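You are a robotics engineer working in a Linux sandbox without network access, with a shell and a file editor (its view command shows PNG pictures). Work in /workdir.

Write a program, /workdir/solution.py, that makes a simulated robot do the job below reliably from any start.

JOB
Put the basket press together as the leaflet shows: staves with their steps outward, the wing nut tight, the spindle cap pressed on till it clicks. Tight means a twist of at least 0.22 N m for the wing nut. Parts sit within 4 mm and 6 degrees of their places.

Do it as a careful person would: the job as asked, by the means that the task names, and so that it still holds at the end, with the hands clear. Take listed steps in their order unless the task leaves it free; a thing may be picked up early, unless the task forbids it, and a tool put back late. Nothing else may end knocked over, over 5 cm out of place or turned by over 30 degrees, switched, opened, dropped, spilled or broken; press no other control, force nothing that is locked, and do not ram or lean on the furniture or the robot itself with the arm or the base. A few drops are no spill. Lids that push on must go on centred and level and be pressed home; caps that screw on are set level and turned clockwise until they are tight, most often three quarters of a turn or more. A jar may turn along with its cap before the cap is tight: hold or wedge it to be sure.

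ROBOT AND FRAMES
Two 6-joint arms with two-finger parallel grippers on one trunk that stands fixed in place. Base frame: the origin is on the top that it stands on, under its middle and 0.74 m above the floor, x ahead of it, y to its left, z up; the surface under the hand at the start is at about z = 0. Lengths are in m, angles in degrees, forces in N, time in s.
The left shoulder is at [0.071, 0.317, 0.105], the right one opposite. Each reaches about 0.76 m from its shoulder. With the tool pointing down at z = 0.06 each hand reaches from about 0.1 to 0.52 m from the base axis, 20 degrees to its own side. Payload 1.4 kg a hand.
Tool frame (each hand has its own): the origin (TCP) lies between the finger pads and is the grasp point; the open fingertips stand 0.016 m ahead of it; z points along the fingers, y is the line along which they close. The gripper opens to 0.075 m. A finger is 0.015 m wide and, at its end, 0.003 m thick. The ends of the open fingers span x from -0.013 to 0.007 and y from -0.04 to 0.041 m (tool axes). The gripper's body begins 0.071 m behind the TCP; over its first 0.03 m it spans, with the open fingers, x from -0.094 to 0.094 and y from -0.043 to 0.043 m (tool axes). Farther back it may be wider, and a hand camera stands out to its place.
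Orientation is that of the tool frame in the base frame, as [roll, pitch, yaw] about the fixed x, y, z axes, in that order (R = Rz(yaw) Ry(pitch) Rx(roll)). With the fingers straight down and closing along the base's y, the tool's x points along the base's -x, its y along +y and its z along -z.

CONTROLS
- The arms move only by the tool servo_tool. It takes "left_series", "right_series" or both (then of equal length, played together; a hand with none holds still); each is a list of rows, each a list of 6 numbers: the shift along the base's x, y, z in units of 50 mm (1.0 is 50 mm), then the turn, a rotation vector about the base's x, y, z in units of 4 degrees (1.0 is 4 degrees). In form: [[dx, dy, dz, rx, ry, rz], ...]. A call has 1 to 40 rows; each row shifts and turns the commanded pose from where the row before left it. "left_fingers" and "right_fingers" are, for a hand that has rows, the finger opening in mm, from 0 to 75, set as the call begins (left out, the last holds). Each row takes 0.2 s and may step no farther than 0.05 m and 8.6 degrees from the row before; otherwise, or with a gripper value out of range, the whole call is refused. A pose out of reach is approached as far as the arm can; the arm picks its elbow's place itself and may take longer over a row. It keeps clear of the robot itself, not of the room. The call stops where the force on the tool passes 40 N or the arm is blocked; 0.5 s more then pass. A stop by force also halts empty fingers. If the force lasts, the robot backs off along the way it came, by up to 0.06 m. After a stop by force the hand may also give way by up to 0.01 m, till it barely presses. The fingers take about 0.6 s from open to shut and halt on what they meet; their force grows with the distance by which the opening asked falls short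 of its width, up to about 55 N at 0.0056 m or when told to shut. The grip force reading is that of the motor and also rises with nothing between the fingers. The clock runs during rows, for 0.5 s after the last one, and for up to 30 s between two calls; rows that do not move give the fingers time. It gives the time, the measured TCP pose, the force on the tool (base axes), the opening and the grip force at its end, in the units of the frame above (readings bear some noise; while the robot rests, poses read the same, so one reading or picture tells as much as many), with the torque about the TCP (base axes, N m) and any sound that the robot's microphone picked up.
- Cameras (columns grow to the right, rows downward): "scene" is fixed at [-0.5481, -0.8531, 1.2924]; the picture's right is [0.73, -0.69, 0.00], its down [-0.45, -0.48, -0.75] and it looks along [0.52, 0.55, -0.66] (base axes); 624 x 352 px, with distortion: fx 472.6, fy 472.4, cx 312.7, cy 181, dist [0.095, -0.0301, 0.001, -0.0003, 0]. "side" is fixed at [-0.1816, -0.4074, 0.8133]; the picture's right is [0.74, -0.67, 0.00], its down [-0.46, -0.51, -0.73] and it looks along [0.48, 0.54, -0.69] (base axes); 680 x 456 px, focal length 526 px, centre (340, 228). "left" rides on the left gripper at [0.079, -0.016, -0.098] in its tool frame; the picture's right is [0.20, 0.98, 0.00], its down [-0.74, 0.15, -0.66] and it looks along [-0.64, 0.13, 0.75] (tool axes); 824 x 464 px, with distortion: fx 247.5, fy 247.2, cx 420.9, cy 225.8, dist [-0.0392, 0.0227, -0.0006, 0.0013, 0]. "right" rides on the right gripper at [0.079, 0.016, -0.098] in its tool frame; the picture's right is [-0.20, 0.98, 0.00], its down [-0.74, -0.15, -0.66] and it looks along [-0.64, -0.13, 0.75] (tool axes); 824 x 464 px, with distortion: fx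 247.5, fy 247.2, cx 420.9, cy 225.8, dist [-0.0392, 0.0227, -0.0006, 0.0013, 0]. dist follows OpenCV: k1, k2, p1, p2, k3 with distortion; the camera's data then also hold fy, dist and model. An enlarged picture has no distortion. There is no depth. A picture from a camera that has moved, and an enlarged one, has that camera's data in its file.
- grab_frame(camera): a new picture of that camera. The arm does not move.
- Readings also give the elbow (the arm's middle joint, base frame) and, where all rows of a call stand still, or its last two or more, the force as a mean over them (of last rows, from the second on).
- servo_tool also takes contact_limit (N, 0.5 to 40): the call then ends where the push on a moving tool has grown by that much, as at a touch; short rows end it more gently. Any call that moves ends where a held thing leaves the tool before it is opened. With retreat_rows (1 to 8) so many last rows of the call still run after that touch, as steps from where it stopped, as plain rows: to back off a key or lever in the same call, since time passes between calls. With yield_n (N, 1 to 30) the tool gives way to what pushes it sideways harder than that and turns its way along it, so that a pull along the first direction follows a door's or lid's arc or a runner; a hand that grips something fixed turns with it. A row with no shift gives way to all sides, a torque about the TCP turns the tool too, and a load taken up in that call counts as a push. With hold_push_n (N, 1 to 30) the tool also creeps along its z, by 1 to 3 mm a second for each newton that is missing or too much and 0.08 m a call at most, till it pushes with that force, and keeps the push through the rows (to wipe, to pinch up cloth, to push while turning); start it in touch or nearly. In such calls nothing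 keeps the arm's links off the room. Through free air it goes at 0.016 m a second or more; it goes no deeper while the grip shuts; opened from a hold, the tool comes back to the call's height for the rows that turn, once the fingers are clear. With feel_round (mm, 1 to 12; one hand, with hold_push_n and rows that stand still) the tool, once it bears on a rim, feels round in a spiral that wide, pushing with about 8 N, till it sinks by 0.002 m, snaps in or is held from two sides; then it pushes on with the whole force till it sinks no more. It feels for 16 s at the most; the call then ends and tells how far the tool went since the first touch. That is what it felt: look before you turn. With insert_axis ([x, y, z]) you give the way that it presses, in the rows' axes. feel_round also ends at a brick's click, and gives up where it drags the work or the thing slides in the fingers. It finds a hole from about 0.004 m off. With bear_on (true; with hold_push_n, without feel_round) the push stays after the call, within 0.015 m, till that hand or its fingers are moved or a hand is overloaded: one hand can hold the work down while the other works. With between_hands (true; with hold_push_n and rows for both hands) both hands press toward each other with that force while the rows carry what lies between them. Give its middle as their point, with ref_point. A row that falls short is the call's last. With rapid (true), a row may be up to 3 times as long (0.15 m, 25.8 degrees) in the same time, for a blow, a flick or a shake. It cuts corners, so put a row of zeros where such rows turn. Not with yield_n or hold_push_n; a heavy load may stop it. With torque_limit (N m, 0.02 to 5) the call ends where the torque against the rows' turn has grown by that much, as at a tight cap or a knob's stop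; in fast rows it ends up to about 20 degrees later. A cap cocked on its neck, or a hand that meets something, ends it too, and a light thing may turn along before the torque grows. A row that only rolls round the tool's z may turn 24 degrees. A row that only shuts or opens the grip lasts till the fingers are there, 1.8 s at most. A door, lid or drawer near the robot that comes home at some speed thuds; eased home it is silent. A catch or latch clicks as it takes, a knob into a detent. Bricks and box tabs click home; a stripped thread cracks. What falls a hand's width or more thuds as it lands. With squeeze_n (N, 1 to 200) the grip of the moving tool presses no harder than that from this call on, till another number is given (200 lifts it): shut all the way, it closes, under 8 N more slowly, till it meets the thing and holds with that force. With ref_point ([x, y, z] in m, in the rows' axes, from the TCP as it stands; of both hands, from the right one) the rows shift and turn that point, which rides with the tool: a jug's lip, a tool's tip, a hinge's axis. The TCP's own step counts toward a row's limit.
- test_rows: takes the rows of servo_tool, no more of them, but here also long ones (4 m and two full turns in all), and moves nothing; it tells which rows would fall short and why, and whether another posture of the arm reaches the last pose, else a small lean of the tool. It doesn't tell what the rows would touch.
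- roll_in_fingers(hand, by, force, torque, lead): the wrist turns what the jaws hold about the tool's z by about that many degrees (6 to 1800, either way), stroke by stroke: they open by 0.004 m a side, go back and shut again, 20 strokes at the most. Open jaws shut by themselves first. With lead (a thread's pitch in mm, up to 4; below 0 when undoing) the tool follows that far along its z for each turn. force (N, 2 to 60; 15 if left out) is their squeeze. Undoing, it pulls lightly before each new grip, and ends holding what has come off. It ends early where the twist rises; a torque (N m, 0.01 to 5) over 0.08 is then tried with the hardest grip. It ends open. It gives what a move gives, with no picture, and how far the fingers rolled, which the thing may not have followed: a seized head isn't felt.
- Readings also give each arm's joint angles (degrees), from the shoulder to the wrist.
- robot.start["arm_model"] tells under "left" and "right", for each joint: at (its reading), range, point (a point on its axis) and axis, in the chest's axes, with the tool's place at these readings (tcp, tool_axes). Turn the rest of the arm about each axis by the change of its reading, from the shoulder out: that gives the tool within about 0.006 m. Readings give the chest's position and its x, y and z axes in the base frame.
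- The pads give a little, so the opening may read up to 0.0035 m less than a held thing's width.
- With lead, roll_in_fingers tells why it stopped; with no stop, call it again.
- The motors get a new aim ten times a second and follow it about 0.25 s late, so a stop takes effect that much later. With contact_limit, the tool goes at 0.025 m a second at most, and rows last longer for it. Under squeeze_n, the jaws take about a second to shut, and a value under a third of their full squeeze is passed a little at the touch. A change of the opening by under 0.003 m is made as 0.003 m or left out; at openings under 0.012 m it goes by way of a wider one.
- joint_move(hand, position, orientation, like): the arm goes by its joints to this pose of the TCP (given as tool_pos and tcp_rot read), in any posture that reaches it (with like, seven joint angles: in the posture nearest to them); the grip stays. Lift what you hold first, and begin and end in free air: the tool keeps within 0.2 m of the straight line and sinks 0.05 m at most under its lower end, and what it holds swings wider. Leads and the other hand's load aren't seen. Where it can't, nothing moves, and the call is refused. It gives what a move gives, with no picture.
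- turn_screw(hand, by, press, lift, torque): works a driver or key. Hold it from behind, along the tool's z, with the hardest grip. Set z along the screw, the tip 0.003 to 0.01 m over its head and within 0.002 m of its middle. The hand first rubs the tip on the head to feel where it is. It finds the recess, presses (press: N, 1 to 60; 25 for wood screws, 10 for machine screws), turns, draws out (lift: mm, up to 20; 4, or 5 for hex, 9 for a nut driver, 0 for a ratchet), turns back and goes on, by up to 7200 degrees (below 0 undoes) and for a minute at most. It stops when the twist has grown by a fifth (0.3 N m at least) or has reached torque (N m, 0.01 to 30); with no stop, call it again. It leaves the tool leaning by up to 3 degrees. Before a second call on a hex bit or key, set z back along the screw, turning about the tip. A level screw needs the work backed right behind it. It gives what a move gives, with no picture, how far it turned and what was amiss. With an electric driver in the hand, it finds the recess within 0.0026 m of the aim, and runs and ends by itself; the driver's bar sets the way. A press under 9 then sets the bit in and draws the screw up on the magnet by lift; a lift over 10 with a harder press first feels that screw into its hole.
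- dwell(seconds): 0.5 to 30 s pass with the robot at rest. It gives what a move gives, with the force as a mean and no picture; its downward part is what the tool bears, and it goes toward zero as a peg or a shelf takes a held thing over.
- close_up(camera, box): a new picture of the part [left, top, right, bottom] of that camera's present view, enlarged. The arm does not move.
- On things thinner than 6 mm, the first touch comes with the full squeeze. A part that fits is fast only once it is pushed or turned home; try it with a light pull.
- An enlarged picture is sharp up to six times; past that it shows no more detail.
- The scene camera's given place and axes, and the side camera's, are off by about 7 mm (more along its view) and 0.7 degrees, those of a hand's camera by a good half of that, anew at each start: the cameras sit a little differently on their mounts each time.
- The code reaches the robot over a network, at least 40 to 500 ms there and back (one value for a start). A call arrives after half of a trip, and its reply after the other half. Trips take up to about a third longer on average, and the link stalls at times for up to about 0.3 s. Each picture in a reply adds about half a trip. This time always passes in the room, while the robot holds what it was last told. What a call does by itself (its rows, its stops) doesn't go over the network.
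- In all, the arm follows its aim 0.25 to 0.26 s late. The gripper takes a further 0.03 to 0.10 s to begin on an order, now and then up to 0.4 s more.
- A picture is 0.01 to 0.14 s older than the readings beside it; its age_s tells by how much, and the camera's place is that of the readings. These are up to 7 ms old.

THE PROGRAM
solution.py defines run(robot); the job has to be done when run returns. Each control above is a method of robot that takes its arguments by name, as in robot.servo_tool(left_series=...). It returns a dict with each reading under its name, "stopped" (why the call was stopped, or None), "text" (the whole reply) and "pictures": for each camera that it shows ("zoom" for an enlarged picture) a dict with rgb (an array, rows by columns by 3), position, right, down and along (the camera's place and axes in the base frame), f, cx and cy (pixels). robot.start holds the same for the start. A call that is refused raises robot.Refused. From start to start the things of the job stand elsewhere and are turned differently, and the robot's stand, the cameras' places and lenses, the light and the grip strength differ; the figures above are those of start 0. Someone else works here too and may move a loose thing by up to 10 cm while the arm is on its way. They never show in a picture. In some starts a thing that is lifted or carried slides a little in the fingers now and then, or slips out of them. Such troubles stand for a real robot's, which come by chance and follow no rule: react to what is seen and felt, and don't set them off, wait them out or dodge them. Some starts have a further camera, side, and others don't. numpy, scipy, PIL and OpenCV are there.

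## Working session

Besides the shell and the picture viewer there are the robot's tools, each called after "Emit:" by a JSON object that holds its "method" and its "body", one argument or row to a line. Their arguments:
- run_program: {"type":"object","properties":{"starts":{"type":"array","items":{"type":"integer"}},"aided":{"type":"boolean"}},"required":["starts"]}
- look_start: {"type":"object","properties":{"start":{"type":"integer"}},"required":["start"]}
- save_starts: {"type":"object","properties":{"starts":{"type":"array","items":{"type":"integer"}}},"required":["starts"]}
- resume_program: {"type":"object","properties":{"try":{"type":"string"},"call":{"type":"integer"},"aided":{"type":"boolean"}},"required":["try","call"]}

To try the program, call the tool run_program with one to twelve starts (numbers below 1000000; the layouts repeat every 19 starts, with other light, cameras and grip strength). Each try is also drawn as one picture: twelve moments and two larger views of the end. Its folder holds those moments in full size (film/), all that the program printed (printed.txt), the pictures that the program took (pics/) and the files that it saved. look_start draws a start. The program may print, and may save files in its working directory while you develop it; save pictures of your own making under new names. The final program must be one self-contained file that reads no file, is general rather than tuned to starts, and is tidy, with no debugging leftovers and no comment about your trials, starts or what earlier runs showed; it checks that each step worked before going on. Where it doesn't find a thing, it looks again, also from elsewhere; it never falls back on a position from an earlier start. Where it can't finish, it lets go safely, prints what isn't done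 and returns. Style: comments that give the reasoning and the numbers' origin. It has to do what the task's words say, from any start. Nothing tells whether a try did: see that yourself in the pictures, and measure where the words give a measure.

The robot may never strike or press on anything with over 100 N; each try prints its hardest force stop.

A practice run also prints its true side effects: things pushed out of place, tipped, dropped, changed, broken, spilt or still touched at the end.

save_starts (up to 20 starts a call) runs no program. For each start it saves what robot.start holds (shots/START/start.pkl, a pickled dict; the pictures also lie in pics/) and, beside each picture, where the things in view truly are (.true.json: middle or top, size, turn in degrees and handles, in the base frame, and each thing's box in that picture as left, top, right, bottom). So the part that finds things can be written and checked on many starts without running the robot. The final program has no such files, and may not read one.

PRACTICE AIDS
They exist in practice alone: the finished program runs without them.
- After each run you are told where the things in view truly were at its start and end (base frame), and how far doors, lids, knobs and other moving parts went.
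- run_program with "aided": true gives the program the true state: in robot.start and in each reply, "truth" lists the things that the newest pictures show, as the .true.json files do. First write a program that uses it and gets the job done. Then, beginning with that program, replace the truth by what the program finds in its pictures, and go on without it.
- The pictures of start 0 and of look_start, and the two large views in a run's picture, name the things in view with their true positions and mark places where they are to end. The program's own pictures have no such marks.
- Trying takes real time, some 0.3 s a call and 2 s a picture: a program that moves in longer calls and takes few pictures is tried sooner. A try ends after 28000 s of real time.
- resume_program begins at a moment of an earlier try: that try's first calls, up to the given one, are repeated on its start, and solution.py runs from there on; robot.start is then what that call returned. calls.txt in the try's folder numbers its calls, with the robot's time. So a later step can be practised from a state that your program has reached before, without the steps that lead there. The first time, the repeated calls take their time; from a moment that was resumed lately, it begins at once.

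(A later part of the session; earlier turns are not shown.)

```bash
cd /workdir; cat src/b_parts* src/c_arm*
```

```text
# ---------------------------------------------------------------------------
# The kit and the hand. All sizes are in millimetres, measured in close-ups.
# Each part stands on z = 0 of its own frame, the way up that the leaflet shows.
# ---------------------------------------------------------------------------

DISH_FLOOR = 36.0
SOCKET_CIRCLE = 47.5
SOCKET_TOP = 52.0
THREAD_TOP = 166.0
SPINDLE_TOP = 190.0
STAVE_HEIGHT = 95.0


def dish_shape(sockets=8):
    """The dish with its spindle and sockets."""
    press = Shape()
    press.lathe([(90, 35.2), (90, 50), (85.8, 50)])
    press.arc(85.8, DISH_FLOOR)
    press.tube(85.8, 90, 35.2, 50)
    press.tube(0, 90, 35.2, DISH_FLOOR)
    socket = Shape()
    socket.box((-7.25, 7.25), (-14.35, 14.35), (DISH_FLOOR, SOCKET_TOP))
    socket.lines([(x, y, SOCKET_TOP) for x, y in
                  ((3.95, 11.05), (-3.95, 11.05), (-3.95, -11.05), (3.95, -11.05))], True)
    for k in range(sockets):
        press.add(socket, rot_z(45 * k) @ shift(SOCKET_CIRCLE * MM))
    for r, z0, z1 in ((6, DISH_FLOOR, THREAD_TOP), (4.5, THREAD_TOP, SPINDLE_TOP - 1)):
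        press.cones.append(np.array([r, z0, r, z1]) * MM)
        press.tube(0, r, z0, z1)
    press.arc(3.5, SPINDLE_TOP)
    return press


def feet_shape():
    """The three feet, and the spout, which points along -x."""
    feet, foot = Shape(), Shape()
    for z in (0, 4.7):
        foot.lines([(92, 10.9, z), (111, 10.9, z), (111, -10.9, z), (92, -10.9, z)])
    foot.box((60, 111), (-10.9, 10.9), (0, 4.7), False)
    foot.box((60, 88), (-10.9, 10.9), (0, 35), False)
    for k in range(3):
        feet.add(foot, rot_z(120 * k))
    feet.box((-112, -88), (-8, 8), (15, 44), False)
    return feet


def press_shape():
    press = dish_shape()
    press.add(feet_shape(), np.eye(4))
    return press


def plate_shape(r, thickness, hub, height, mouth):
    plate = Shape()
    plate.lathe([(r, 0), (r, thickness)])
    plate.lathe([(hub, thickness), (hub, height), (mouth, height)])
    plate.tube(6.7, r, 0, thickness)
    plate.tube(6.7, hub, 0, height)
    return plate


def hoop_shape(inner, outer, reach):
    """A band with a lug at either end of its x axis."""
    hoop, lug = Shape(), Shape()
    hoop.lathe([(outer, 0), (outer, 13.8), (inner, 13.8)])
    hoop.arc(inner, 0)
    hoop.tube(inner, outer, 0, 13.8)
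    for z in (0, 13.8):
        lug.lines([(outer, 4.9, z), (reach, 4.9, z), (reach, -4.9, z), (outer, -4.9, z)])
    for y in (-4.9, 4.9):
        lug.lines([(reach, y, 0), (reach, y, 13.8)])
    lug.box((outer - 1, reach), (-4.9, 4.9), (0, 13.8), False)
    for yaw in (0, 180):
        hoop.add(lug, rot_z(yaw))
    return hoop


def ring_shape(r, height, bore):
    ring = Shape()
    ring.lathe([(r, 0), (r, height), (bore, height)])
    ring.tube(bore, r, 0, height)
    return ring


def nut_shape():
    """The wings lie along x."""
    nut, wing = ring_shape(12.5, 15.8, 6.5), Shape()
    outline = [(11.4, 1), (28, 8.3), (28.6, 24.2), (16.6, 24), (11.1, 15.8)]
    wing.prism(*([(x, y, z) for x, z in outline] for y in (-3.4, 3.4)))
    for yaw in (0, 180):
        nut.add(wing, rot_z(yaw))
    return nut


def cap_shape():
    cap = Shape()
    cap.lathe([(9, 0), (9, 15.7), (6, 21)])
    cap.tube(0, 9, 0, 15.7)
    cap.tube(0, 6, 0, 21)
    return cap


def stave_shape():
    """The origin is under the tenon; the steps face +x and curve about the spindle."""
    stave, half, back = Shape(), 15.5, 43.5 - SOCKET_CIRCLE
    profile = [(49, 95), (52.1, 89), (52.1, 68), (55.1, 68), (56.5, 66.3), (56.5, 32), (60, 32), (60, 16.4)]

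    def front(r, y, z):
        return math.sqrt(r * r - y * y) - SOCKET_CIRCLE, y, z

    for r, z in profile:
        stave.arc(r, z, (-SOCKET_CIRCLE, 0), math.asin(half / r))
    for y in (-half, half):
        stave.lines([(back, y, 16.4), (back, y, 95)] + [front(r, y, z) for r, z in profile], True)
    for z in (16.4, 95):
        stave.lines([(back, -half, z), (back, half, z)])
    for step in (profile[:2], profile[3:5], profile[6:7]):
        levels = step + [(step[-1][0], 16.4)]
        stave.solid([front(r, y, z) for r, z in levels for y in np.linspace(-half, half, 5)]
                    + [(back, y, z) for _, z in levels for y in (-half, half)])
    stave.box((-4, 4), (-11, 11), (1.4, 16.4))
    stave.solid([(x, y, z) for z, inset in ((0, 1.5), (1.4, 0)) for x in (inset - 4, 4 - inset)
                 for y in (inset - 11, 11 - inset)])
    return stave


# The staves come in two rows in their rack, steps outward, leaning that way as far as the slots let them.
SLOTS = np.array([rot_z(side) @ shift(33.1 * MM, y * MM, 6 * MM) @ rot_y(1.2)
                  for side in (90, -90) for y in (-93, -31, 31, 93)])


def rack_shape(slots=()):
    """The rack, with staves in these slots."""
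    rack = Shape()
    rack.box((-115, 115), (-52, 52), (0, 20))
    for slot in slots:
        rack.add(stave_shape(), slot)
    return rack


# The leaflet is an A3 card that faces -x and leans back by 30 degrees. Its title and drawings,
# as ovals: the middle across and up the card, the half width and height, and how dark they are.
DRAWINGS = [(97, 288, 106, 9, 0.6), (150, 221, 33, 21, 1), (52, 209, 46, 24, 0.5), (-55, 222, 22, 27, 0.6),
            (-155, 220, 23, 22, 0.5), (150, 131, 24, 27, 0.6), (47, 129, 23, 24, 0.45), (-50, 111, 35, 14, 0.35),
            (-52, 139, 11, 11, 0.7), (-153, 141, 15, 11, 1), (-155, 106, 32, 12, 0.3), (152, 18, 20, 12, 0.4),
            (20, 45, 28, 32, 1), (-129, 47, 27, 29, 1)]


def leaflet_shape():
    """The card and its prop, with 5 mm to spare."""
    leaflet = Shape()
    leaflet.prism(*([(-5, y, 0), (148, y, 266), (170, y, 0)] for y in (-216, 216)), False)
    return leaflet


# Sections through a finger with the grip shut: z, inner y, outer y, and the x of its rear edge.
# The pad toes in by 3.4 degrees; the front edge, turned to the camera, runs straight at x = 5.5.
BLADE = [(15, -0.4, 2.8, -7.5), (-11.7, 1.2, 7.7, -30), (-35, 2.6, 17, -54), (-50, 3.5, 24, -91),
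         (-66, 3.5, 24, -91)]


def finger_shape(side):
    finger = Shape()
    mirror = np.array([1, side, 1])
    finger.lines(mirror * [(5.4, 3.16, -45), (5.46, -0.37, 14.5), (5.46, 2.8, 14.5),
                           (5.33, 7.65, -11.7), (5.8, 20, -42)])
    for pair in zip(BLADE, BLADE[1:]):
        finger.solid([mirror * (x, y, z) for z, inner, outer, rear in pair
                      for x in (5.4, rear) for y in (inner, outer)])
    return finger


def palm_shape():
    palm = Shape()
    palm.box((-91, 6), (-41, 41), (-86, -61), False)
    palm.box((-70, -12), (-29, 29), (-165, -86), False)
    return palm


FINGERS = {side: finger_shape(side) for side in (-1, 1)}
PALM = palm_shape()


def patch(corners, spacing):
    """Points spread over a four-sided patch, from millimetres to metres."""
    a, b, c, d = np.asarray(corners, float)
    u, v = (np.linspace(0, 1, 2 + int(max(np.linalg.norm(p - q), np.linalg.norm(r - s)) / spacing))
            for p, q, r, s in ((a, b, d, c), (a, d, b, c)))
    u, v = (k.reshape(-1, 1) for k in np.meshgrid(u, v))
    return ((1 - v) * (a + u * (b - a)) + v * (d + u * (c - d))) * MM


def bunches(points, size=24):
    """Points split into close-lying bunches of equal size."""
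    if len(points) <= size:
        return [np.resize(points, (size, 3))]
    points = points[np.argsort(points[:, np.ptp(points, axis=0).argmax()])]
    return bunches(points[:len(points) // 2], size) + bunches(points[len(points) // 2:], size)


@functools.cache
def hand_skin(opening, camera_side):
    """Bunches of points on the hand, in the tool frame, to keep it off things. The opening is in mm."""
    points = []
    for side in (-1, 1):
        for (z0, in0, out0, rear0), (z1, in1, out1, rear1), spacing in zip(BLADE, BLADE[1:], (7, 11, 16, 24)):
            for y0, y1 in ((in0, in1), (out0, out1)):
                face = np.array([(6, y0, z0), (rear0, y0, z0), (rear1, y1, z1), (6, y1, z1)])
                points.append(patch((face + [0, opening / 2, 0]) * [1, side, 1], spacing))
    for z, spacing in ((-61, 11), (-86, 30)):
        points.append(patch([(6, -41, z), (-91, -41, z), (-91, 41, z), (6, 41, z)], spacing))
    # The camera's housing and the strut that carries it.
    y0, y1 = camera_side * 16 - 15, camera_side * 16 + 15
    outline = [(-10, -112), (70, -104), (88, -90), (102, -107), (85, -123)]
    for (x0, z0), (x1, z1) in zip(outline, outline[1:]):
        points.append(patch([(x0, y0, z0), (x1, y0, z1), (x1, y1, z1), (x0, y1, z0)], 12))
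    return np.array(bunches(np.unique(np.vstack(points).round(5), axis=0)))


# ---------------------------------------------------------------------------
# The arms.
# ---------------------------------------------------------------------------

# How far each joint's command must lead before it overcomes its friction. The elbow's
# sign is set against its neighbours' so that shaking all joints hardly tilts the tool.
STICTION = np.array([0.45, 0.55, -0.7, 0.65, 0.45, 0.6]) * DEG
# The joints' springs, in N m to the radian.
STIFFNESS = np.array([80, 80, 80, 10, 10, 10])
# A shake that dies away, in units of that, leaves every joint at its command.
FADE = np.linspace(2.0, 0.3, 12)


def spins(axis, angles):
    """Turns about one coordinate axis, as a stack of poses."""
    i, j = (axis + 1) % 3, (axis + 2) % 3
    T = np.tile(np.eye(4), (len(angles), 1, 1))
    T[:, i, i] = T[:, j, j] = np.cos(angles)
    T[:, j, i], T[:, i, j] = np.sin(angles), -np.sin(angles)
    return T


def tool_reading(reply, hand):
    R = Rotation.from_euler("xyz", reply[hand + "_tcp_rot"], degrees=True).as_matrix()
    return pose(R, reply[hand + "_tool_pos"])


def camera_pose(picture):
    axes = np.array([picture["right"], picture["down"], picture["along"]]).T
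    return pose(Rotation.from_matrix(axes).as_matrix(), picture["position"])


class Linkage:
    """An arm's geometry, taken from the robot's own model.

    Joint angles are in radians: bearing, shoulder, elbow and wrist pitch (each 0 when in line,
    with the arm straight up), the wrist's sideways lean and the roll. All methods take stacks.
    """

    AXES = (2, 1, 1, 1, 0, 2)

    def __init__(self, start, hand):
        model, used = start["arm_model"][hand], [0, 1, 3, 4, 5, 6]
        chest = pose(np.array(start["chest axes"]).T, start["chest position"])
        point = apply(chest, model["point"])[used]
        axis = np.array(model["axis"])[used] @ chest[:3, :3].T
        tool = chest @ pose(np.array(model["tool_axes"]).T, model["tcp"])
        meet = point[4] + axis[4] * ((point[5] - point[4]) @ axis[4])
        self.foot = np.r_[point[0, :2], point[1, 2]]
        self.out, *self.lengths = np.linalg.norm(np.diff([self.foot, *point[1:4], meet], axis=0), axis=1)
        self.tcp = -apply(inverse(tool), meet)
        at = self.solve(tool[None])
        sense = [F[0, :3, k] @ a for F, k, a in zip(self.frames(at), self.AXES, axis)]
        travel = (np.array(model["range"]) - np.array(model["at"])[:, None])[used] * DEG
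        self.limits = np.sort(at.T + np.sign(sense)[:, None] * travel, axis=1).T
        # With the elbow nearly straight, the least error in reach swings it a long way.
        self.limits[0, 2] = max(self.limits[0, 2], 20 * DEG)

    def frames(self, q):
        """The pose of each joint, then of the tool."""
        before = [shift(*self.foot), shift(self.out), *(shift(z=d) for d in self.lengths), np.eye(4)]
        frames = [np.eye(4)]
        for step, axis, angles in zip(before, self.AXES, q.T):
            frames.append(frames[-1] @ step @ spins(axis, angles))
        return frames[1:] + [frames[-1] @ shift(*self.tcp)]

    def solve(self, T):
        """The joint angles, elbow up, for tool poses; not a number where out of reach."""
        upper, fore, wrist = self.lengths
        meet = T[:, :3, 3] - T[:, :3, :3] @ self.tcp - self.foot
        bearing = np.arctan2(meet[:, 1], meet[:, 0])
        R = spins(2, -bearing) @ T
        pitch = np.arctan2(R[:, 0, 2], R[:, 2, 2]) % (2 * math.pi)
        r = np.hypot(meet[:, 0], meet[:, 1]) - self.out - wrist * np.sin(pitch)
        z = meet[:, 2] - wrist * np.cos(pitch)
        cosine = (r * r + z * z - upper ** 2 - fore ** 2) / (2 * upper * fore)
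        # The margin lets a noisy reading of a straight arm through.
        elbow = np.where(np.abs(cosine) < 1.02, np.arccos(np.clip(cosine, -1, 1)), np.nan)
        shoulder = np.arctan2(r, z) - np.arctan2(fore * np.sin(elbow), upper + fore * np.cos(elbow))
        return np.c_[bearing, shoulder, elbow, pitch - shoulder - elbow,
                     -np.arcsin(np.clip(R[:, 1, 2], -1, 1)), np.arctan2(R[:, 1, 0], R[:, 1, 1])]


class Arm:
    """One arm with its hand and camera. Poses and angles are the true ones, not those read.

    The readings differ from the truth by an offset and a sag in each joint and by how the whole
    arm stands. These errors are fitted to the camera's sightings of the press.
    """

    # Their likely sizes: joint offsets, sag for each metre of overhang, then a shift and a turn
    # of the whole arm, and of the tool on its wrist.
    DOUBT = np.r_[np.array([0.7, 0.7, 0.7, 3, 3, 3, 2, 2, 4, 6]) * DEG,
                  np.array([30, 30, 10]) * MM, np.array([0.5, 0.5, 5]) * DEG,
                  np.array([1, 1, 2]) * MM, np.array([0.3, 0.3, 0.1]) * DEG]

    def __init__(self, robot, hand):
        self.robot, self.hand = robot, hand
        self.linkage = Linkage(robot.start, hand)
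        self.errors = np.zeros(len(self.DOUBT))
        self.sightings = []
        self.lens = robot.start["pictures"][hand]
        self.mount = inverse(tool_reading(robot.start, hand)) @ camera_pose(self.lens)
        self.held = None        # the part in the hand, and its pose in the tool frame
        self.heard = ""         # the sounds during this arm's moves
        self.take_readings(robot.start)
        self.command = self.reading

    # -- The model ----------------------------------------------------------

    def bend(self, q):
        """True angles less read ones."""
        frames = self.linkage.frames(q)
        mass = (frames[5] @ shift(z=0.07))[:, :3, 3]
        bend = np.tile(self.errors[:6], (len(q), 1))
        for j in range(1, 5):
            overhang = np.cross(UP, mass - frames[j][:, :3, 3])
            bend[:, j] += self.errors[5 + j] * (overhang * frames[j][:, :3, Linkage.AXES[j]]).sum(1)
        return bend

    def ends(self):
        """What the errors add before the first joint and after the last."""
        foot = shift(*self.linkage.foot)
        return moved(foot, self.errors[10:16]) @ inverse(foot), moved(np.eye(4), self.errors[16:])

    def frames(self, q):
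        before, after = self.ends()
        frames = [before @ F for F in self.linkage.frames(np.atleast_2d(q))]
        return frames[:6] + [frames[6] @ after]

    def solve(self, T):
        before, after = self.ends()
        return self.linkage.solve(inverse(before) @ np.reshape(T, (-1, 4, 4)) @ inverse(after))

    def room(self, q):
        """Degrees to the nearest joint limit, by the true and by the read angles."""
        low, high = self.linkage.limits
        room = np.min([np.minimum(a - low, high - a).min(1) for a in (q, q - self.bend(q))], axis=0)
        return np.nan_to_num(room / DEG, nan=-90)

    def true_angles(self, reading):
        reading = np.atleast_2d(reading)
        return reading + self.bend(reading + self.errors[:6])

    @property
    def q(self):
        return self.true_angles(self.reading)[0]

    @property
    def T(self):
        return self.frames(self.q)[-1][0]

    @property
    def aim(self):
        """The pose that the arm would take if nothing held it back."""
        return self.frames(self.true_angles(self.command))[-1][0]

    def learn(self):
        """Fit the errors to the sightings: pairs of read angles and the tool's pose as seen."""
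        readings, seen = map(np.array, zip(*self.sightings))

        def misfit(scaled):
            self.errors = scaled * self.DOUBT
            model = self.frames(self.true_angles(readings))[-1]
            turns = Rotation.from_matrix(seen[:, :3, :3] @ model[:, :3, :3].transpose(0, 2, 1))
            # Play in the gears leaves each sighting some 0.5 mm and 0.12 degrees off.
            return np.r_[(seen - model)[:, :3, 3].ravel() / (0.5 * MM),
                         turns.as_rotvec().ravel() / (0.12 * DEG), scaled]

        misfit(least_squares(misfit, self.errors / self.DOUBT, loss="soft_l1", f_scale=2).x)

    # -- Moving -------------------------------------------------------------

    def take_readings(self, reply):
        self.reading = self.linkage.solve(tool_reading(reply, self.hand)[None])[0]
        self.opening = reply[self.hand + "_gripper_width"]
        self.force = np.array(reply[self.hand + "_force"])
        self.torque = np.array(reply[self.hand + "_ft_torque"])
        self.reply = reply

    def rows(self, commands):
        """The robot's rows, in its units of 50 mm and 4 degrees, that lead through these commands."""
        poses = self.linkage.frames(np.vstack([self.command, commands]))[-1]
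        return np.array([gap(A, B) / ([0.05] * 3 + [4 * DEG] * 3) for A, B in zip(poses, poses[1:])])

    def play(self, path, shake=0.0, fingers=None, **options):
        """Go through these joint angles, one to a row. Tells why it stopped early, if it did."""
        path = np.atleast_2d(path)
        swing = shake * (-1.0) ** np.arange(len(path))
        commands = path - self.bend(path) + swing[:, None] * STICTION
        # A row may step 50 mm and 8.6 degrees; longer steps are split.
        sizes = (np.linalg.norm(self.rows(commands).reshape(-1, 2, 3), axis=2) / (0.9, 2)).max(1)
        commands = np.vstack([np.linspace(a, b, int(size) + 2)[1:]
                              for a, b, size in zip([self.command, *commands], commands, sizes)])
        if fingers is not None:
            options[self.hand + "_fingers"] = min(fingers / MM, 75)
        for first in range(0, len(commands), 40):
            options[self.hand + "_series"] = self.rows(commands[first:first + 40]).tolist()
            try:
                self.take_readings(self.robot.servo_tool(**options))
            except self.robot.Refused as refusal:
                raise Trouble(f"the {self.hand} arm's move was refused: {refusal}") from refusal
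            self.command = commands[first:first + 40][-1]
            self.heard += "".join(line for line in self.reply["text"].splitlines() if line.startswith("heard"))
            stopped = self.reply["stopped"] or ("out of reach" in self.reply["text"] and "out of reach")
            if stopped:
                self.command = self.reading
                if self.held and "left the tool" in stopped:
                    raise Trouble(f"the {self.held[0].name} slipped in the fingers")
                return stopped
        return None

    def allows(self, corners):
        """Whether the robot's own guard lets the arm pass by way of these joint angles."""
        corners = np.vstack([self.true_angles(self.command), corners])
        path = np.vstack([np.linspace(a, b, 40 // len(corners) + 1)[1:] for a, b in zip(corners, corners[1:])])
        try:
            reply = self.robot.test_rows(**{self.hand + "_series": self.rows(path - self.bend(path)).tolist()})
        except self.robot.Refused:
            return False
        return "fall short" not in reply["text"]

    def glide(self, corners, **options):
        """Go through free air by way of these joint angles, easing in and out."""
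        corners = np.vstack([self.true_angles(self.command), corners])
        path = np.vstack([np.linspace(a, b, 25) for a, b in zip(corners, corners[1:])])
        tool = self.frames(path)[-1]
        swing = Rotation.from_matrix(tool[1:, :3, :3] @ tool[:-1, :3, :3].transpose(0, 2, 1)).magnitude()
        swing = np.maximum(swing, np.abs(np.diff(path, axis=0)).max(1))
        stride = np.linalg.norm(np.diff(tool[:, :3, 3], axis=0), axis=1)
        # At most 4 cm and 7 degrees to a row, and less with something in the hand.
        rows = np.r_[0, np.cumsum(np.maximum(stride / 0.04, swing / (7 * DEG)))] * (1.5 if self.held else 1)
        count = int(rows[-1]) + 4
        pace = np.minimum(np.minimum(np.arange(count) + 1, count - np.arange(count)), 4)
        along = np.cumsum(pace) / pace.sum() * rows[-1]
        stopped = self.play(np.array([np.interp(along, rows, angles) for angles in path.T]).T, **options)
        # In free air only friction parts a joint from its command; anything more is sag or drift.
        self.command = self.reading + np.clip(self.command - self.reading, -np.abs(STICTION), np.abs(STICTION))
        return stopped

    def follow(self, poses, shake=0.0, **options):
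        path = self.solve(poses)
        if self.room(path).min() < -2:
            raise Trouble(f"the {self.hand} arm cannot reach along its path")
        return self.play(path, shake, **options)

    def line(self, T, stride=5 * MM):
        """Poses that lead straight to T, by at most this stride and 3 degrees to a row."""
        start = self.aim
        step = gap(start, T)
        count = 1 + int(max(np.linalg.norm(step[:3]) / stride, np.linalg.norm(step[3:]) / (3 * DEG)))
        return [blend(start, T, (k + 1) / count) for k in range(count)]

    def settle(self, T, within=MM, way=()):
        """Bring the tool to pose T in free air, from close by or along a way of poses.

        Tells what kept it from getting there, if anything did.
        """
        foot, before = self.held[1] if self.held else np.eye(4), np.inf
        for attempt in range(4):
            stopped = self.follow([*way] + [T] * (len(FADE) + 1), np.r_[np.ones(len(way)), FADE, 0])
            miss, way = gap(self.T @ foot, T @ foot), ()
            miss = np.linalg.norm(miss[:3]) + 0.03 * np.linalg.norm(miss[3:])
            # A miss that a correction does not shrink means contact; more would only press harder.
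            if stopped or miss > max(0.8 * before, within + 3 * MM):
                return stopped or "something holds it back"
            # The shake shows where the command really leads, give or take 0.6 mm each time.
            self.command, before = self.command + (self.reading - self.command) / (1 + attempt / 2), miss
            if miss < within:
                break
        return None

    def grip(self, opening, **options):
        """Set the fingers and give them a second."""
        self.play(np.repeat(self.true_angles(self.command), 5, axis=0), fingers=opening, **options)

    def eased(self, poses, pivot):
        """These tool poses, each tipped outward as far as the wrist's range needs.

        The pivot is a point in the tool frame.
        """
        points = poses[:, :3, :3] @ pivot + poses[:, :3, 3]
        axes = unit(np.cross(points - self.linkage.foot, UP))
        poses, tipped = poses.copy(), poses.copy()
        room = self.room(self.solve(poses))
        for _ in range(30):
            if room.min() >= 2:
                break
            tipped[:, :3, :3] = Rotation.from_rotvec(axes * 1.5 * DEG).as_matrix() @ tipped[:, :3, :3]
            tipped[:, :3, 3] = points - tipped[:, :3, :3] @ pivot
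            now = self.room(self.solve(tipped))
            better = (room < 2) & (now > room)
            poses[better], room[better] = tipped[better], now[better]
        return poses

    def press(self, poses, force, shake):
        """Follow these poses with the load's foot bearing down with this force (N).

        Each joint leads by just what its spring needs. A command that simply lay deeper would
        fold the soft wrist, and tip the load and slide it aside.
        """
        frames = self.frames(self.q)
        foot = (frames[-1][0] @ self.held[1])[:3, 3]
        torques = [np.cross(F[0, :3, k], foot - F[0, :3, 3]) @ -UP for F, k in zip(frames, Linkage.AXES)]
        return self.play(self.solve(poses) + np.reshape(force, (-1, 1)) * torques / STIFFNESS, shake)

    # -- Looking ------------------------------------------------------------

    def picture(self, points=None, margin=8 * MM):
        """A picture from the hand: the whole view, or a close-up that takes in these points."""
        if points is None:
            return self.robot.grab_frame(camera=self.hand)["pictures"][self.hand]
        view = View(self.lens, [Link(self.T @ self.mount)])
        around = np.vstack([np.eye(3), -np.eye(3)]) * margin
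        at = np.clip(view.project((np.asarray(points)[:, None] + around).reshape(-1, 3)), 0, view.size)
        # Past six times a close-up shows no more.
        half = view.size / 2 * np.clip((np.ptp(at, axis=0) / view.size).max(), 1 / 6, 0.99)
        middle = np.clip((at.min(0) + at.max(0)) / 2, half, view.size - half)
        box = [int(k) for k in (*(middle - half), *(middle + half))]
        return self.robot.close_up(camera=self.hand, box=box)["pictures"]["zoom"]

    def hand_items(self, link):
        """The hand's own parts, which hide things from a camera."""
        fingers = [Item(FINGERS[side], link, Link(shift(y=side * self.opening / 2)), fitted=False,
                        margin=1.5 * MM) for side in (-1, 1)]
        return fingers + [Item(PALM, link, fitted=False, margin=3 * MM)]

    def calibrate_mount(self):
        """Find where the camera sits on the hand, from the fingers' edges at two openings."""
        at = self.mount[:3, 3]
        # The camera's given place is off by some 3 mm and 0.3 degrees along each axis.
        slip = Link(np.eye(4), (3, 3, 3, 0.3, 0.3, 0.3))
        chain, views = [Link(shift(*at)), slip, Link(shift(*-at) @ self.mount)], []
        for opening in (0.045, 0.075):
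            self.grip(opening)
            items = [Item(FINGERS[side], Link(shift(y=side * self.opening / 2))) for side in (-1, 1)]
            frame = [(0.005, y * (opening / 2 + 0.02), z) for y in (-1, 1) for z in (-0.04, 0.02)]
            views.append(View(self.picture(apply(self.T, frame)), chain, items))
        starts = [shift(*d) for d in np.vstack([np.zeros(3), np.eye(3), -np.eye(3)]) * 4 * MM]
        if best_fit(views, slip, starts, (3, 2, 1, 0.5, 0.25)).score() < 0.45:
            return False
        self.mount = chain_pose(chain)
        return True

    # -- The room that it takes ---------------------------------------------

    def balls(self, q):
        """Balls around the upper arm (5), forearm, wrist and hand: middles and radii."""
        frames = self.frames(q)
        upper, fore, wrist = self.linkage.lengths
        spots = ([(1, (0, 0, upper * t), 0.045) for t in np.linspace(0, 1, 5)]
                 + [(2, (-0.02, 0, fore * t), 0.045) for t in np.linspace(0.2, 1, 5)]
                 + [(3, (0, 0, wrist), 0.04), (3, (-0.045, 0, wrist + 0.01), 0.042), (5, (0, 0, 0.04), 0.036),
                    (6, (-0.041, 0, -0.08), 0.07), (6, (-0.015, 0, -0.02), 0.055),
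                    (6, (0.035, 0, -0.115), 0.025), (6, self.mount[:3, 3] + (0.007, 0, -0.008), 0.022)])
        middles = np.stack([(frames[k] @ np.r_[at, 1])[:, :3] for k, at, _ in spots], axis=1)
        return middles, np.array([radius for _, _, radius in spots])
```

```bash
cd /workdir; cat src/d_scene* src/e_find*
```

```text
# ---------------------------------------------------------------------------
# The table: what stands on it, and ways for the arms between these things.
# ---------------------------------------------------------------------------

class Thing:
    """Something on the table. Its pose is None while it is not known."""

    def __init__(self, name, shape, T=None, period=0, falls=()):
        self.name, self.shape, self.T = name, shape, T
        self.period = period    # degrees after which it looks the same; 0 if it is round
        self.falls = falls      # the turns that take it to the other ways it can lie
        self.corners = np.vstack(shape.blocks)
        self.low, self.high = self.corners.min(0), self.corners.max(0)
        self.centre, self.radius = (self.low + self.high) / 2, (self.high - self.low).max() / 2
        self.skin = np.array(bunches(np.vstack([shape.points[::4], self.corners])))

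    def outline(self, T=None):
        return apply(self.T if T is None else T, self.corners)

    def middle(self, T=None):
        return apply(self.T if T is None else T, self.centre)

    def turns(self):
        """The turns about its own axis that make no difference."""
        return np.array([rot_z(a) for a in np.arange(0, 360, self.period or 12)])

    def attitudes(self, step, fallen=False):
        """The ways it can rest on the table over the origin, at headings so many degrees apart."""
        found = []
        for R in (np.eye(4), *self.falls) if fallen else (np.eye(4),):
            rest = shift(*-self.middle(R)[:2], -self.outline(R)[:, 2].min()) @ R
            period = self.period if abs(R[2, 2]) > 0.99 else 360
            found += [rot_z(a) @ rest for a in np.arange(0, period or 1, step)]
        return np.array(found)


def grid(x, y, pitch):
    """Points of the table top, in rows."""
    u, v = np.meshgrid(np.arange(*x, pitch), np.arange(*y, pitch), indexing="ij")
    return np.stack([u, v, 0 * u], axis=-1)


def parked(arm, bearing=None):
    """Drawn back over its stand with the hand high, by default turned away from the other arm."""
    return np.array([30 * np.sign(arm.linkage.foot[1]) if bearing is None else bearing, -25, 80, 88, 0, 0]) * DEG


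class Scene:
    # Clearances beyond this are all alike.
    PLENTY = 0.03

    def __init__(self, robot):
        self.robot = robot
        self.random = np.random.default_rng(0)
        self.left, self.right = self.arms = Arm(robot, "left"), Arm(robot, "right")
        stand, mast = Shape(), Shape()
        stand.tube(0, 42, 0, 110)
        stand.box((-36, 36), (-100, 100), (0, 6), False)
        mast.tube(0, 50, 0, 900)
        self.things = [Thing("arm stand", stand, shift(*arm.linkage.foot[:2])) for arm in self.arms]
        self.things.append(Thing("camera mast", mast, shift()))
        # The hands stay above this height while anything on the table is unaccounted for.
        self.floor = 0.0
        # Postures in which something went wrong, as pairs of an arm and its joint angles.
        self.shunned = []
        self.press = self.rack = self.beyond = None
        self.clicked = False

    def other(self, arm):
        return self.left if arm is self.right else self.right

    def placed(self, *but):
        return [thing for thing in self.things if thing.T is not None and thing not in but]

    def clearance(self, arm, q, opening=None, skip=(), planning=False):
        """For each set of joint angles, the least distance from the arm and its load to anything.

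        For planning, the hand counts as empty and the other arm as parked.
        """
        q, load, other = np.atleast_2d(q), None if planning else arm.held, self.other(arm)
        skin = hand_skin(round((opening or arm.opening) / MM), np.sign(arm.mount[1, 3]))
        # The fingertips are meant to come close to the table.
        tips = (np.linalg.norm(skin[..., ::2], axis=2) < 0.02) * 0.008
        if load:
            skin = np.vstack([skin, apply(load[1], load[0].skin)])
            tips = np.vstack([tips, np.zeros(load[0].skin.shape[:2])])
        tool, (balls, radii) = arm.frames(q)[-1], arm.balls(q)
        heights = tool[:, 2, :3] @ skin.reshape(-1, 3).T + tool[:, 2, 3:] + tips.ravel()
        least = np.minimum(heights.min(1), (balls[:, 3:13, 2] - radii[3:13]).min(1))
        least = np.minimum(least - self.floor, self.PLENTY)
        # Balls around the bunches tell which of them need a closer look.
        middles = skin.mean(1)
        padding = np.r_[np.linalg.norm(skin - middles[:, None], axis=2).max(1), radii[3:13]]
        middles = np.concatenate([middles @ tool[:, :3, :3].transpose(0, 2, 1) + tool[:, None, :3, 3],
                                  balls[:, 3:13]], axis=1)
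        for thing in self.placed(*skip):
            to_thing = inverse(thing.T)
            local = apply(to_thing, middles)
            row, k = np.nonzero(np.maximum(thing.low - local, local - thing.high).max(2) - padding < least[:, None])
            if len(row):
                bound = thing.shape.distance(local[row, k]) - padding[k]
                np.minimum.at(least, row, bound + np.where(k < len(skin), 2 * padding[k], 0))
                close = (bound < least[row]) & (k < len(skin))
                T = to_thing @ tool[row[close]]
                points = skin[k[close]] @ T[:, :3, :3].transpose(0, 2, 1) + T[:, None, :3, 3]
                np.minimum.at(least, row[close], thing.shape.distance(points.reshape(-1, 3)).reshape(-1, 24).min(1))
        others, sizes = other.balls(parked(other) if planning else other.q)
        apart = np.linalg.norm(balls[:, :, None] - others, axis=3) - radii[:, None] - sizes
        folded = np.linalg.norm(balls[:, 13:, None] - balls[:, None, :5], axis=3) - radii[13:, None] - radii[:5]
        # The robot's own guard steps in early between the arms; the balls are roomy within one.
        return np.minimum(least, np.minimum(apart.min((1, 2)) - 0.01, folded.min((1, 2)) + 0.01))

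    def waypoints(self, arm, ends, scatter, count):
        """Postures to try between two ends: raised over the straight way, or drawn back."""
        share = self.random.choice([0, 0, 0.25, 0.5, 0.75, 1, 1], count)
        tools = arm.frames(ends)[-1]
        raised = []
        for t in share:
            T = moved(blend(*tools, t), self.random.normal(0, scatter, 6) * [0.15, 0.15, 0, 0.5, 0.5, 1])
            T[2, 3] += self.random.uniform(0.01, 0.2)
            raised.append(moved(T, np.r_[0, 0, 0, unit(np.cross(T[:3, 3] - arm.linkage.foot, UP))
                                         * self.random.uniform(0, 0.6)]))
        back = ends[0] + share[:, None] * (ends[1] - ends[0])
        back[:, 1:] += self.random.uniform(0.1, 1, (count, 1)) * (parked(arm) - back)[:, 1:]
        nodes = np.vstack([arm.solve(raised), back + self.random.normal(0, scatter / 2, back.shape)])
        nodes = nodes[arm.room(nodes) > 2]
        return nodes[self.clearance(arm, nodes) > 0.022]

    def route(self, arm, goal):
        """Joint angles by way of which the arm gets to the goal without touching anything."""
        ends = np.array([arm.q, goal])
        at_ends = self.clearance(arm, ends)

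        def free(legs):
            paths = [np.linspace(a, b, 4 + int(np.abs(b - a).max() / (2.5 * DEG))) for a, b in legs]
            if not paths:
                return np.zeros(0, bool)
            q = np.vstack(paths)
            # Underway the arm strays by up to a centimetre; near either end it goes slowly.
            needed = np.minimum((at_ends - 3 * MM + 0.03 * cdist(q, ends)).min(1), 0.018)
            firsts = np.cumsum([0] + [len(path) for path in paths[:-1]])
            return np.logical_and.reduceat(self.clearance(arm, q) >= needed, firsts)

        if free([ends])[0] and arm.allows(ends[1:]):
            return ends[1:]
        for scatter, count in ((0.1, 25), (0.15, 60), (0.25, 120), (0.4, 200)):
            nodes = self.waypoints(arm, ends, scatter, count)
            early = nodes[free([(ends[0], node) for node in nodes])]
            late = nodes[free([(node, ends[1]) for node in nodes])]
            lengths = cdist(early, ends[:1]) + cdist(early, late) + cdist(ends[1:], late)
            legs = [(early[k // len(late)], late[k % len(late)]) for k in np.argsort(lengths, None)[:count]]
            legs += [(node, node) for node in early if (node == late).all(1).any()]
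            for leg in [leg for leg, good in zip(legs, free(legs)) if good][:3]:
                if arm.allows(np.vstack([leg, goal])):
                    return np.vstack([leg, goal])
        raise Trouble(f"the {arm.hand} arm finds no free way")

    def travel(self, arm, goal, **options):
        stopped = arm.glide(self.route(arm, goal), **options)
        if stopped:
            raise Trouble(f"the {arm.hand} arm was stopped on its way: {stopped}")

    def park(self, arm, bearing=None):
        if np.abs(parked(arm, bearing) - arm.q).max() > 5 * DEG:
            self.travel(arm, parked(arm, bearing))

    def way_out(self, arm, T, straight=0.0, opening=None):
        """Poses from T that go straight up so far, and then by the best slant into the open.

        On the slant the hand may tip about its load's foot, to keep within its range.
        """
        way = [shift(z=h) @ T for h in np.linspace(0, straight, 1 + math.ceil(straight / (4 * MM)))]
        slants = [UP] + [(math.cos(a), math.sin(a), z) for a in np.arange(12) * 30 * DEG for z in (0.2, 1.5)]
        reaches = np.arange(16) * 7 * MM
        rays = np.tile(way[-1], (len(slants), len(reaches), 1, 1))
        rays[..., :3, 3] += unit(slants)[:, None] * reaches[:, None]
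        rays = arm.eased(rays.reshape(-1, 4, 4), arm.held[1][:3, 3] if arm.held else np.zeros(3))
        q = arm.solve(rays)
        clear, reached = np.full(len(q), -1.0), arm.room(q) > 0
        clear[reached] = self.clearance(arm, q[reached], opening)
        clear = clear.reshape(len(slants), -1)
        # The best slant ends in the open, is short, and nowhere comes closer than at its start.
        worth = np.minimum(clear, 0.024) + 4 * np.minimum.accumulate(clear, 1) - 0.05 * reaches
        worth[0] += 0.001
        best, count = np.unravel_index(worth.argmax(), worth.shape)
        return way + list(rays.reshape(*clear.shape, 4, 4)[best, 1:count + 1])

    def viewpoints(self, arm, target, distances, heights=(35, 88), count=12000, most=250):
        """Free postures that show the target clear of the fingers, from these distances and
        heights (degrees over the table)."""
        draw = lambda *limits: self.random.uniform(*limits, count)
        rays = spins(2, draw(0, 2 * math.pi)) @ spins(1, (90 + draw(*heights)) * DEG)
        # The fingers fill the picture's middle, so the target goes 14 to 30 degrees above that.
        cameras = rays @ spins(2, draw(0, 2 * math.pi)) @ spins(1, draw(-25, 25) * DEG) \
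            @ spins(0, draw(-30, -20) * DEG)
        cameras[:, :3, 3] = target - rays[:, :3, 2] * draw(*distances)[:, None]
        q = arm.solve(cameras @ inverse(arm.mount))
        q = q[(arm.room(q) > 3) & (np.abs(q[:, 4]) < 50 * DEG)][:most]
        return q[self.clearance(arm, q) > 0.022]

    def view(self, arm, picture, hand=None, fitted=(), hidden=()):
        """A hand's picture with the items to fit, and all else that may stand in front of them."""
        hand = hand or Link(arm.T)
        others = [Item(thing.shape, Link(thing.T), fitted=False, margin=1.5 * MM)
                  for thing in self.placed(*hidden)]
        return View(picture, [hand, Link(arm.mount)], [*fitted, *arm.hand_items(hand), *others])


# ---------------------------------------------------------------------------
# Finding the press, and calibrating the arms on it.
# ---------------------------------------------------------------------------

# The part of the table that the arms can work on.
TABLE_X, TABLE_Y = (0.04, 0.72), (-0.46, 0.68)
# While a part is unaccounted for, the hands stay this high: over the staves in their rack.
UNSEEN = 0.11


def free_pixels(view):
    """Which pixels show none of the view's other items: the hand, and things already found."""
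    camera = chain_pose(view.chain)
    free = np.ones(view.size[::-1], np.uint8)
    for item in view.items:
        for block in () if item.fitted else item.shape.blocks:
            local = apply(inverse(camera) @ chain_pose(item.chain), block)
            local = local[local[:, 2] > 0.005]
            if len(local) > 2:
                cv2.fillConvexPoly(free, cv2.convexHull(view.pixels(local).astype(np.int32)), 0)
    return cv2.erode(free, np.ones((5, 5))) > 0


def peaks(scores, count, apart):
    """Indices of the highest local maxima of a 2-d array."""
    top = (scores == cv2.dilate(scores, np.ones((apart, apart)))) & (scores > 0)
    return np.argwhere(top)[np.argsort(-scores[top])[:count]]


def locate_dish(pictures):
    """Roughly where the press stands: the one red disc of 18 cm, in any of these pictures."""
    pitch = 5 * MM
    spots = grid(TABLE_X, TABLE_Y, pitch) + (0, 0, 0.045)
    red = np.zeros(spots.shape[:2], np.float32)
    for picture in pictures:
        view = View(picture, [Link(camera_pose(picture))])
        at = view.project(spots.reshape(-1, 3)).reshape(*red.shape, 2).astype(np.float32)
        colour = cv2.remap(view.image, at, None, cv2.INTER_LINEAR)
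        # Log of red over green: 0.1 to 0.35 on the wood, over 0.7 on the red paint.
        red = np.maximum(red, colour[..., 0] - colour[..., 1] > 0.55)
    disc = cv2.getStructuringElement(cv2.MORPH_ELLIPSE, (37, 37)).astype(np.float32)
    filled = cv2.filter2D(red, -1, disc / disc.sum(), borderType=cv2.BORDER_CONSTANT)
    filled = cv2.GaussianBlur(filled, (0, 0), 2)
    best = np.unravel_index(filled.argmax(), filled.shape)
    return spots[best][:2] if filled[best] > 0.5 else None


def best_turn(view, item, period):
    """Fit an upright item whose place is about right, trying all its turns."""
    link, yaws = item.chain[0], np.arange(0, period, 1.5)
    T = chain_pose(item.chain)
    maps = edge_maps(view, 0.8 * view.scale(T[:3, 3]))
    scores = np.array([sweep(view, maps, item.shape, T @ rot_z(yaw), np.zeros((1, 3))) for yaw in yaws])
    return best_fit([view], link, [link.T] + [link.T @ rot_z(yaws[i]) for i, _ in peaks(scores, 3, 5)])


def sight_press(scene, arm):
    """Find the dish in the hand's picture. Gives the tool's true pose, or None, and how well
    the feet show at each of the eight turns that the sockets leave open."""
    press, first = scene.press, not (scene.left.sightings or scene.right.sightings)
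    doubt = 0.045 if len(arm.sightings) < 2 else 0.02
    hand = Link(arm.T, (doubt / MM,) * 3 + (doubt / 0.15 / DEG,) * 3)
    # The sockets would mislead until their turn is known, so at first rim and spindle go alone.
    item = Item(dish_shape(0) if first else press.shape, Link(press.T))
    view = scene.view(arm, arm.picture(press.outline(), doubt + 0.01), hand, [item], [press, scene.beyond])
    middle, eye = apply(press.T, (0, 0, 0.05)), (arm.T @ arm.mount)[:3, 3]
    sight = unit(middle - eye)
    across = unit(np.cross(sight, UP))
    offsets = grid((-doubt, doubt), (-doubt, doubt), 1.5 * MM) @ [across, np.cross(sight, across), sight]
    maps, free, starts = edge_maps(view, 1.5 * view.scale(middle)), free_pixels(view), []
    for depth in (0,) if len(arm.sightings) > 2 else (-0.02, 0, 0.02):
        scores = sweep(view, maps, item.shape, press.T, offsets.reshape(-1, 3) + depth * sight, free)
        for i, j in peaks(scores.reshape(offsets.shape[:2]), 2, 5):
            # The dish may seem displaced because it is, or because the hand leans.
            lean = about(eye, np.cross(offsets[i, j], sight) / np.linalg.norm(middle - eye))
            starts += [shift(*-depth * sight) @ about(middle, sight * twist * DEG) @ change @ arm.T
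                       for change in (lean, shift(*-offsets[i, j]))
                       for twist in ((0,) if arm.sightings else (-3, 3))]
    fit = best_fit([view], hand, starts, (4, 2, 1, 0.5, 0.3))
    if first:
        item.shape = press.shape
        fit = best_turn(view, item, 45)
    # True fits score 0.55 to 0.7, false ones under 0.4.
    if fit.score() < 0.46 or fit.seen() < 1000:
        return None, 0
    seen = chain_pose(item.chain)
    if first:
        # The first sighting says where the press stands, taking the hand's reading for true.
        press.T = upright(arm.T @ inverse(hand.T) @ seen)
        press.T[2, 3] = 0
    tool, votes = press.T @ inverse(seen) @ hand.T, []
    for k in range(8):
        feet = Item(feet_shape(), Link(press.T @ rot_z(45 * k)))
        fit = Fit([scene.view(arm, view.picture, Link(tool), [feet], [scene.beyond])], (0.5,))
        votes.append(fit.seen() * (fit.score() - 0.15))
    return tool, np.array(votes)


def calibrate(scene, arm):
    """Look at the press from postures as unlike as can be, until the arm's errors are known."""
    choices = scene.viewpoints(arm, apply(scene.press.T, (0, 0, 0.06)), (0.2, 0.34), (35, 75))
    steepness = unit((arm.frames(choices)[-1] @ arm.mount)[:, :3, 3] - scene.press.T[:3, 3])[:, 2]
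    taken, mounted, votes = [arm.q], False, 0
    for _ in range(18):
        # The dish is easiest to find from above. Later each step goes a moderate way, so that
        # the last sightings still tell where to look.
        worth = cdist(choices, taken).min(1) - 0.4 * np.linalg.norm(choices - arm.q, axis=1)
        taken.append(choices[np.argmax(worth if arm.sightings else np.minimum(worth, 0.1) + steepness)])
        try:
            scene.travel(arm, taken[-1])
        except Trouble:
            continue
        mounted = mounted or arm.calibrate_mount()
        seen, feet = sight_press(scene, arm) if mounted else (None, 0)
        if seen is not None:
            arm.sightings.append((arm.reading, seen))
            arm.learn()
            votes = votes + feet
        if len(arm.sightings) == 8:
            return votes
    raise Trouble(f"the {arm.hand} camera does not make out the press")


def recentre(scene):
    """Correct the press's place, which came from one crooked reading, by where the arms stand."""
    change = inverse(upright(blend(*(arm.ends()[0] for arm in scene.arms), 0.5)))
    change[2, 3] = 0
    scene.press.T = change @ scene.press.T
    for arm in scene.arms:
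        arm.sightings = [(reading, change @ T) for reading, T in arm.sightings]
        arm.learn()


def find_press(scene):
    """Raise both hands, find the press, and calibrate each arm on it."""
    for arm in scene.arms:
        out = arm.T[:3, 3] - arm.linkage.foot
        arm.follow(arm.line(shift(*arm.T[:2, 3], 0.24) @ rot_z(math.atan2(out[1], out[0]) / DEG)
                            @ rot_y(140) @ rot_z(arm.q[5] / DEG), 0.02))
    # Nothing of the kit stands higher than the spindle.
    scene.floor = SPINDLE_TOP * MM
    pictures = [p for name, p in scene.robot.start["pictures"].items() if name in ("scene", "side")]
    for bearings in ((-20, 40), (20, 10), (-45, -10)):
        for arm, bearing in zip(scene.arms, bearings):
            scene.park(arm, bearing)
            pictures.append(arm.picture())
        place = locate_dish(pictures)
        if place is not None:
            break
    else:
        raise Trouble("the press is nowhere to be seen")
    scene.press = Thing("press", dish_shape(), shift(*place))
    # Until the rest is found, the hands stay over the staves' tops and near the press's far rim.
    beyond = Shape()
    beyond.box((150, 400), (-500, 500), (0, 300), False)
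    scene.beyond = Thing("unknown ground", beyond, shift(*place))
    scene.things += [scene.press, scene.beyond]
    scene.floor = UNSEEN
    votes = 0
    for arm in scene.arms:
        scene.park(scene.other(arm))
        votes = votes + calibrate(scene, arm)
    scene.things.remove(scene.press)
    scene.press = Thing("press", press_shape(), scene.press.T @ rot_z(45 * votes.argmax()))
    scene.things.append(scene.press)
    recentre(scene)
```

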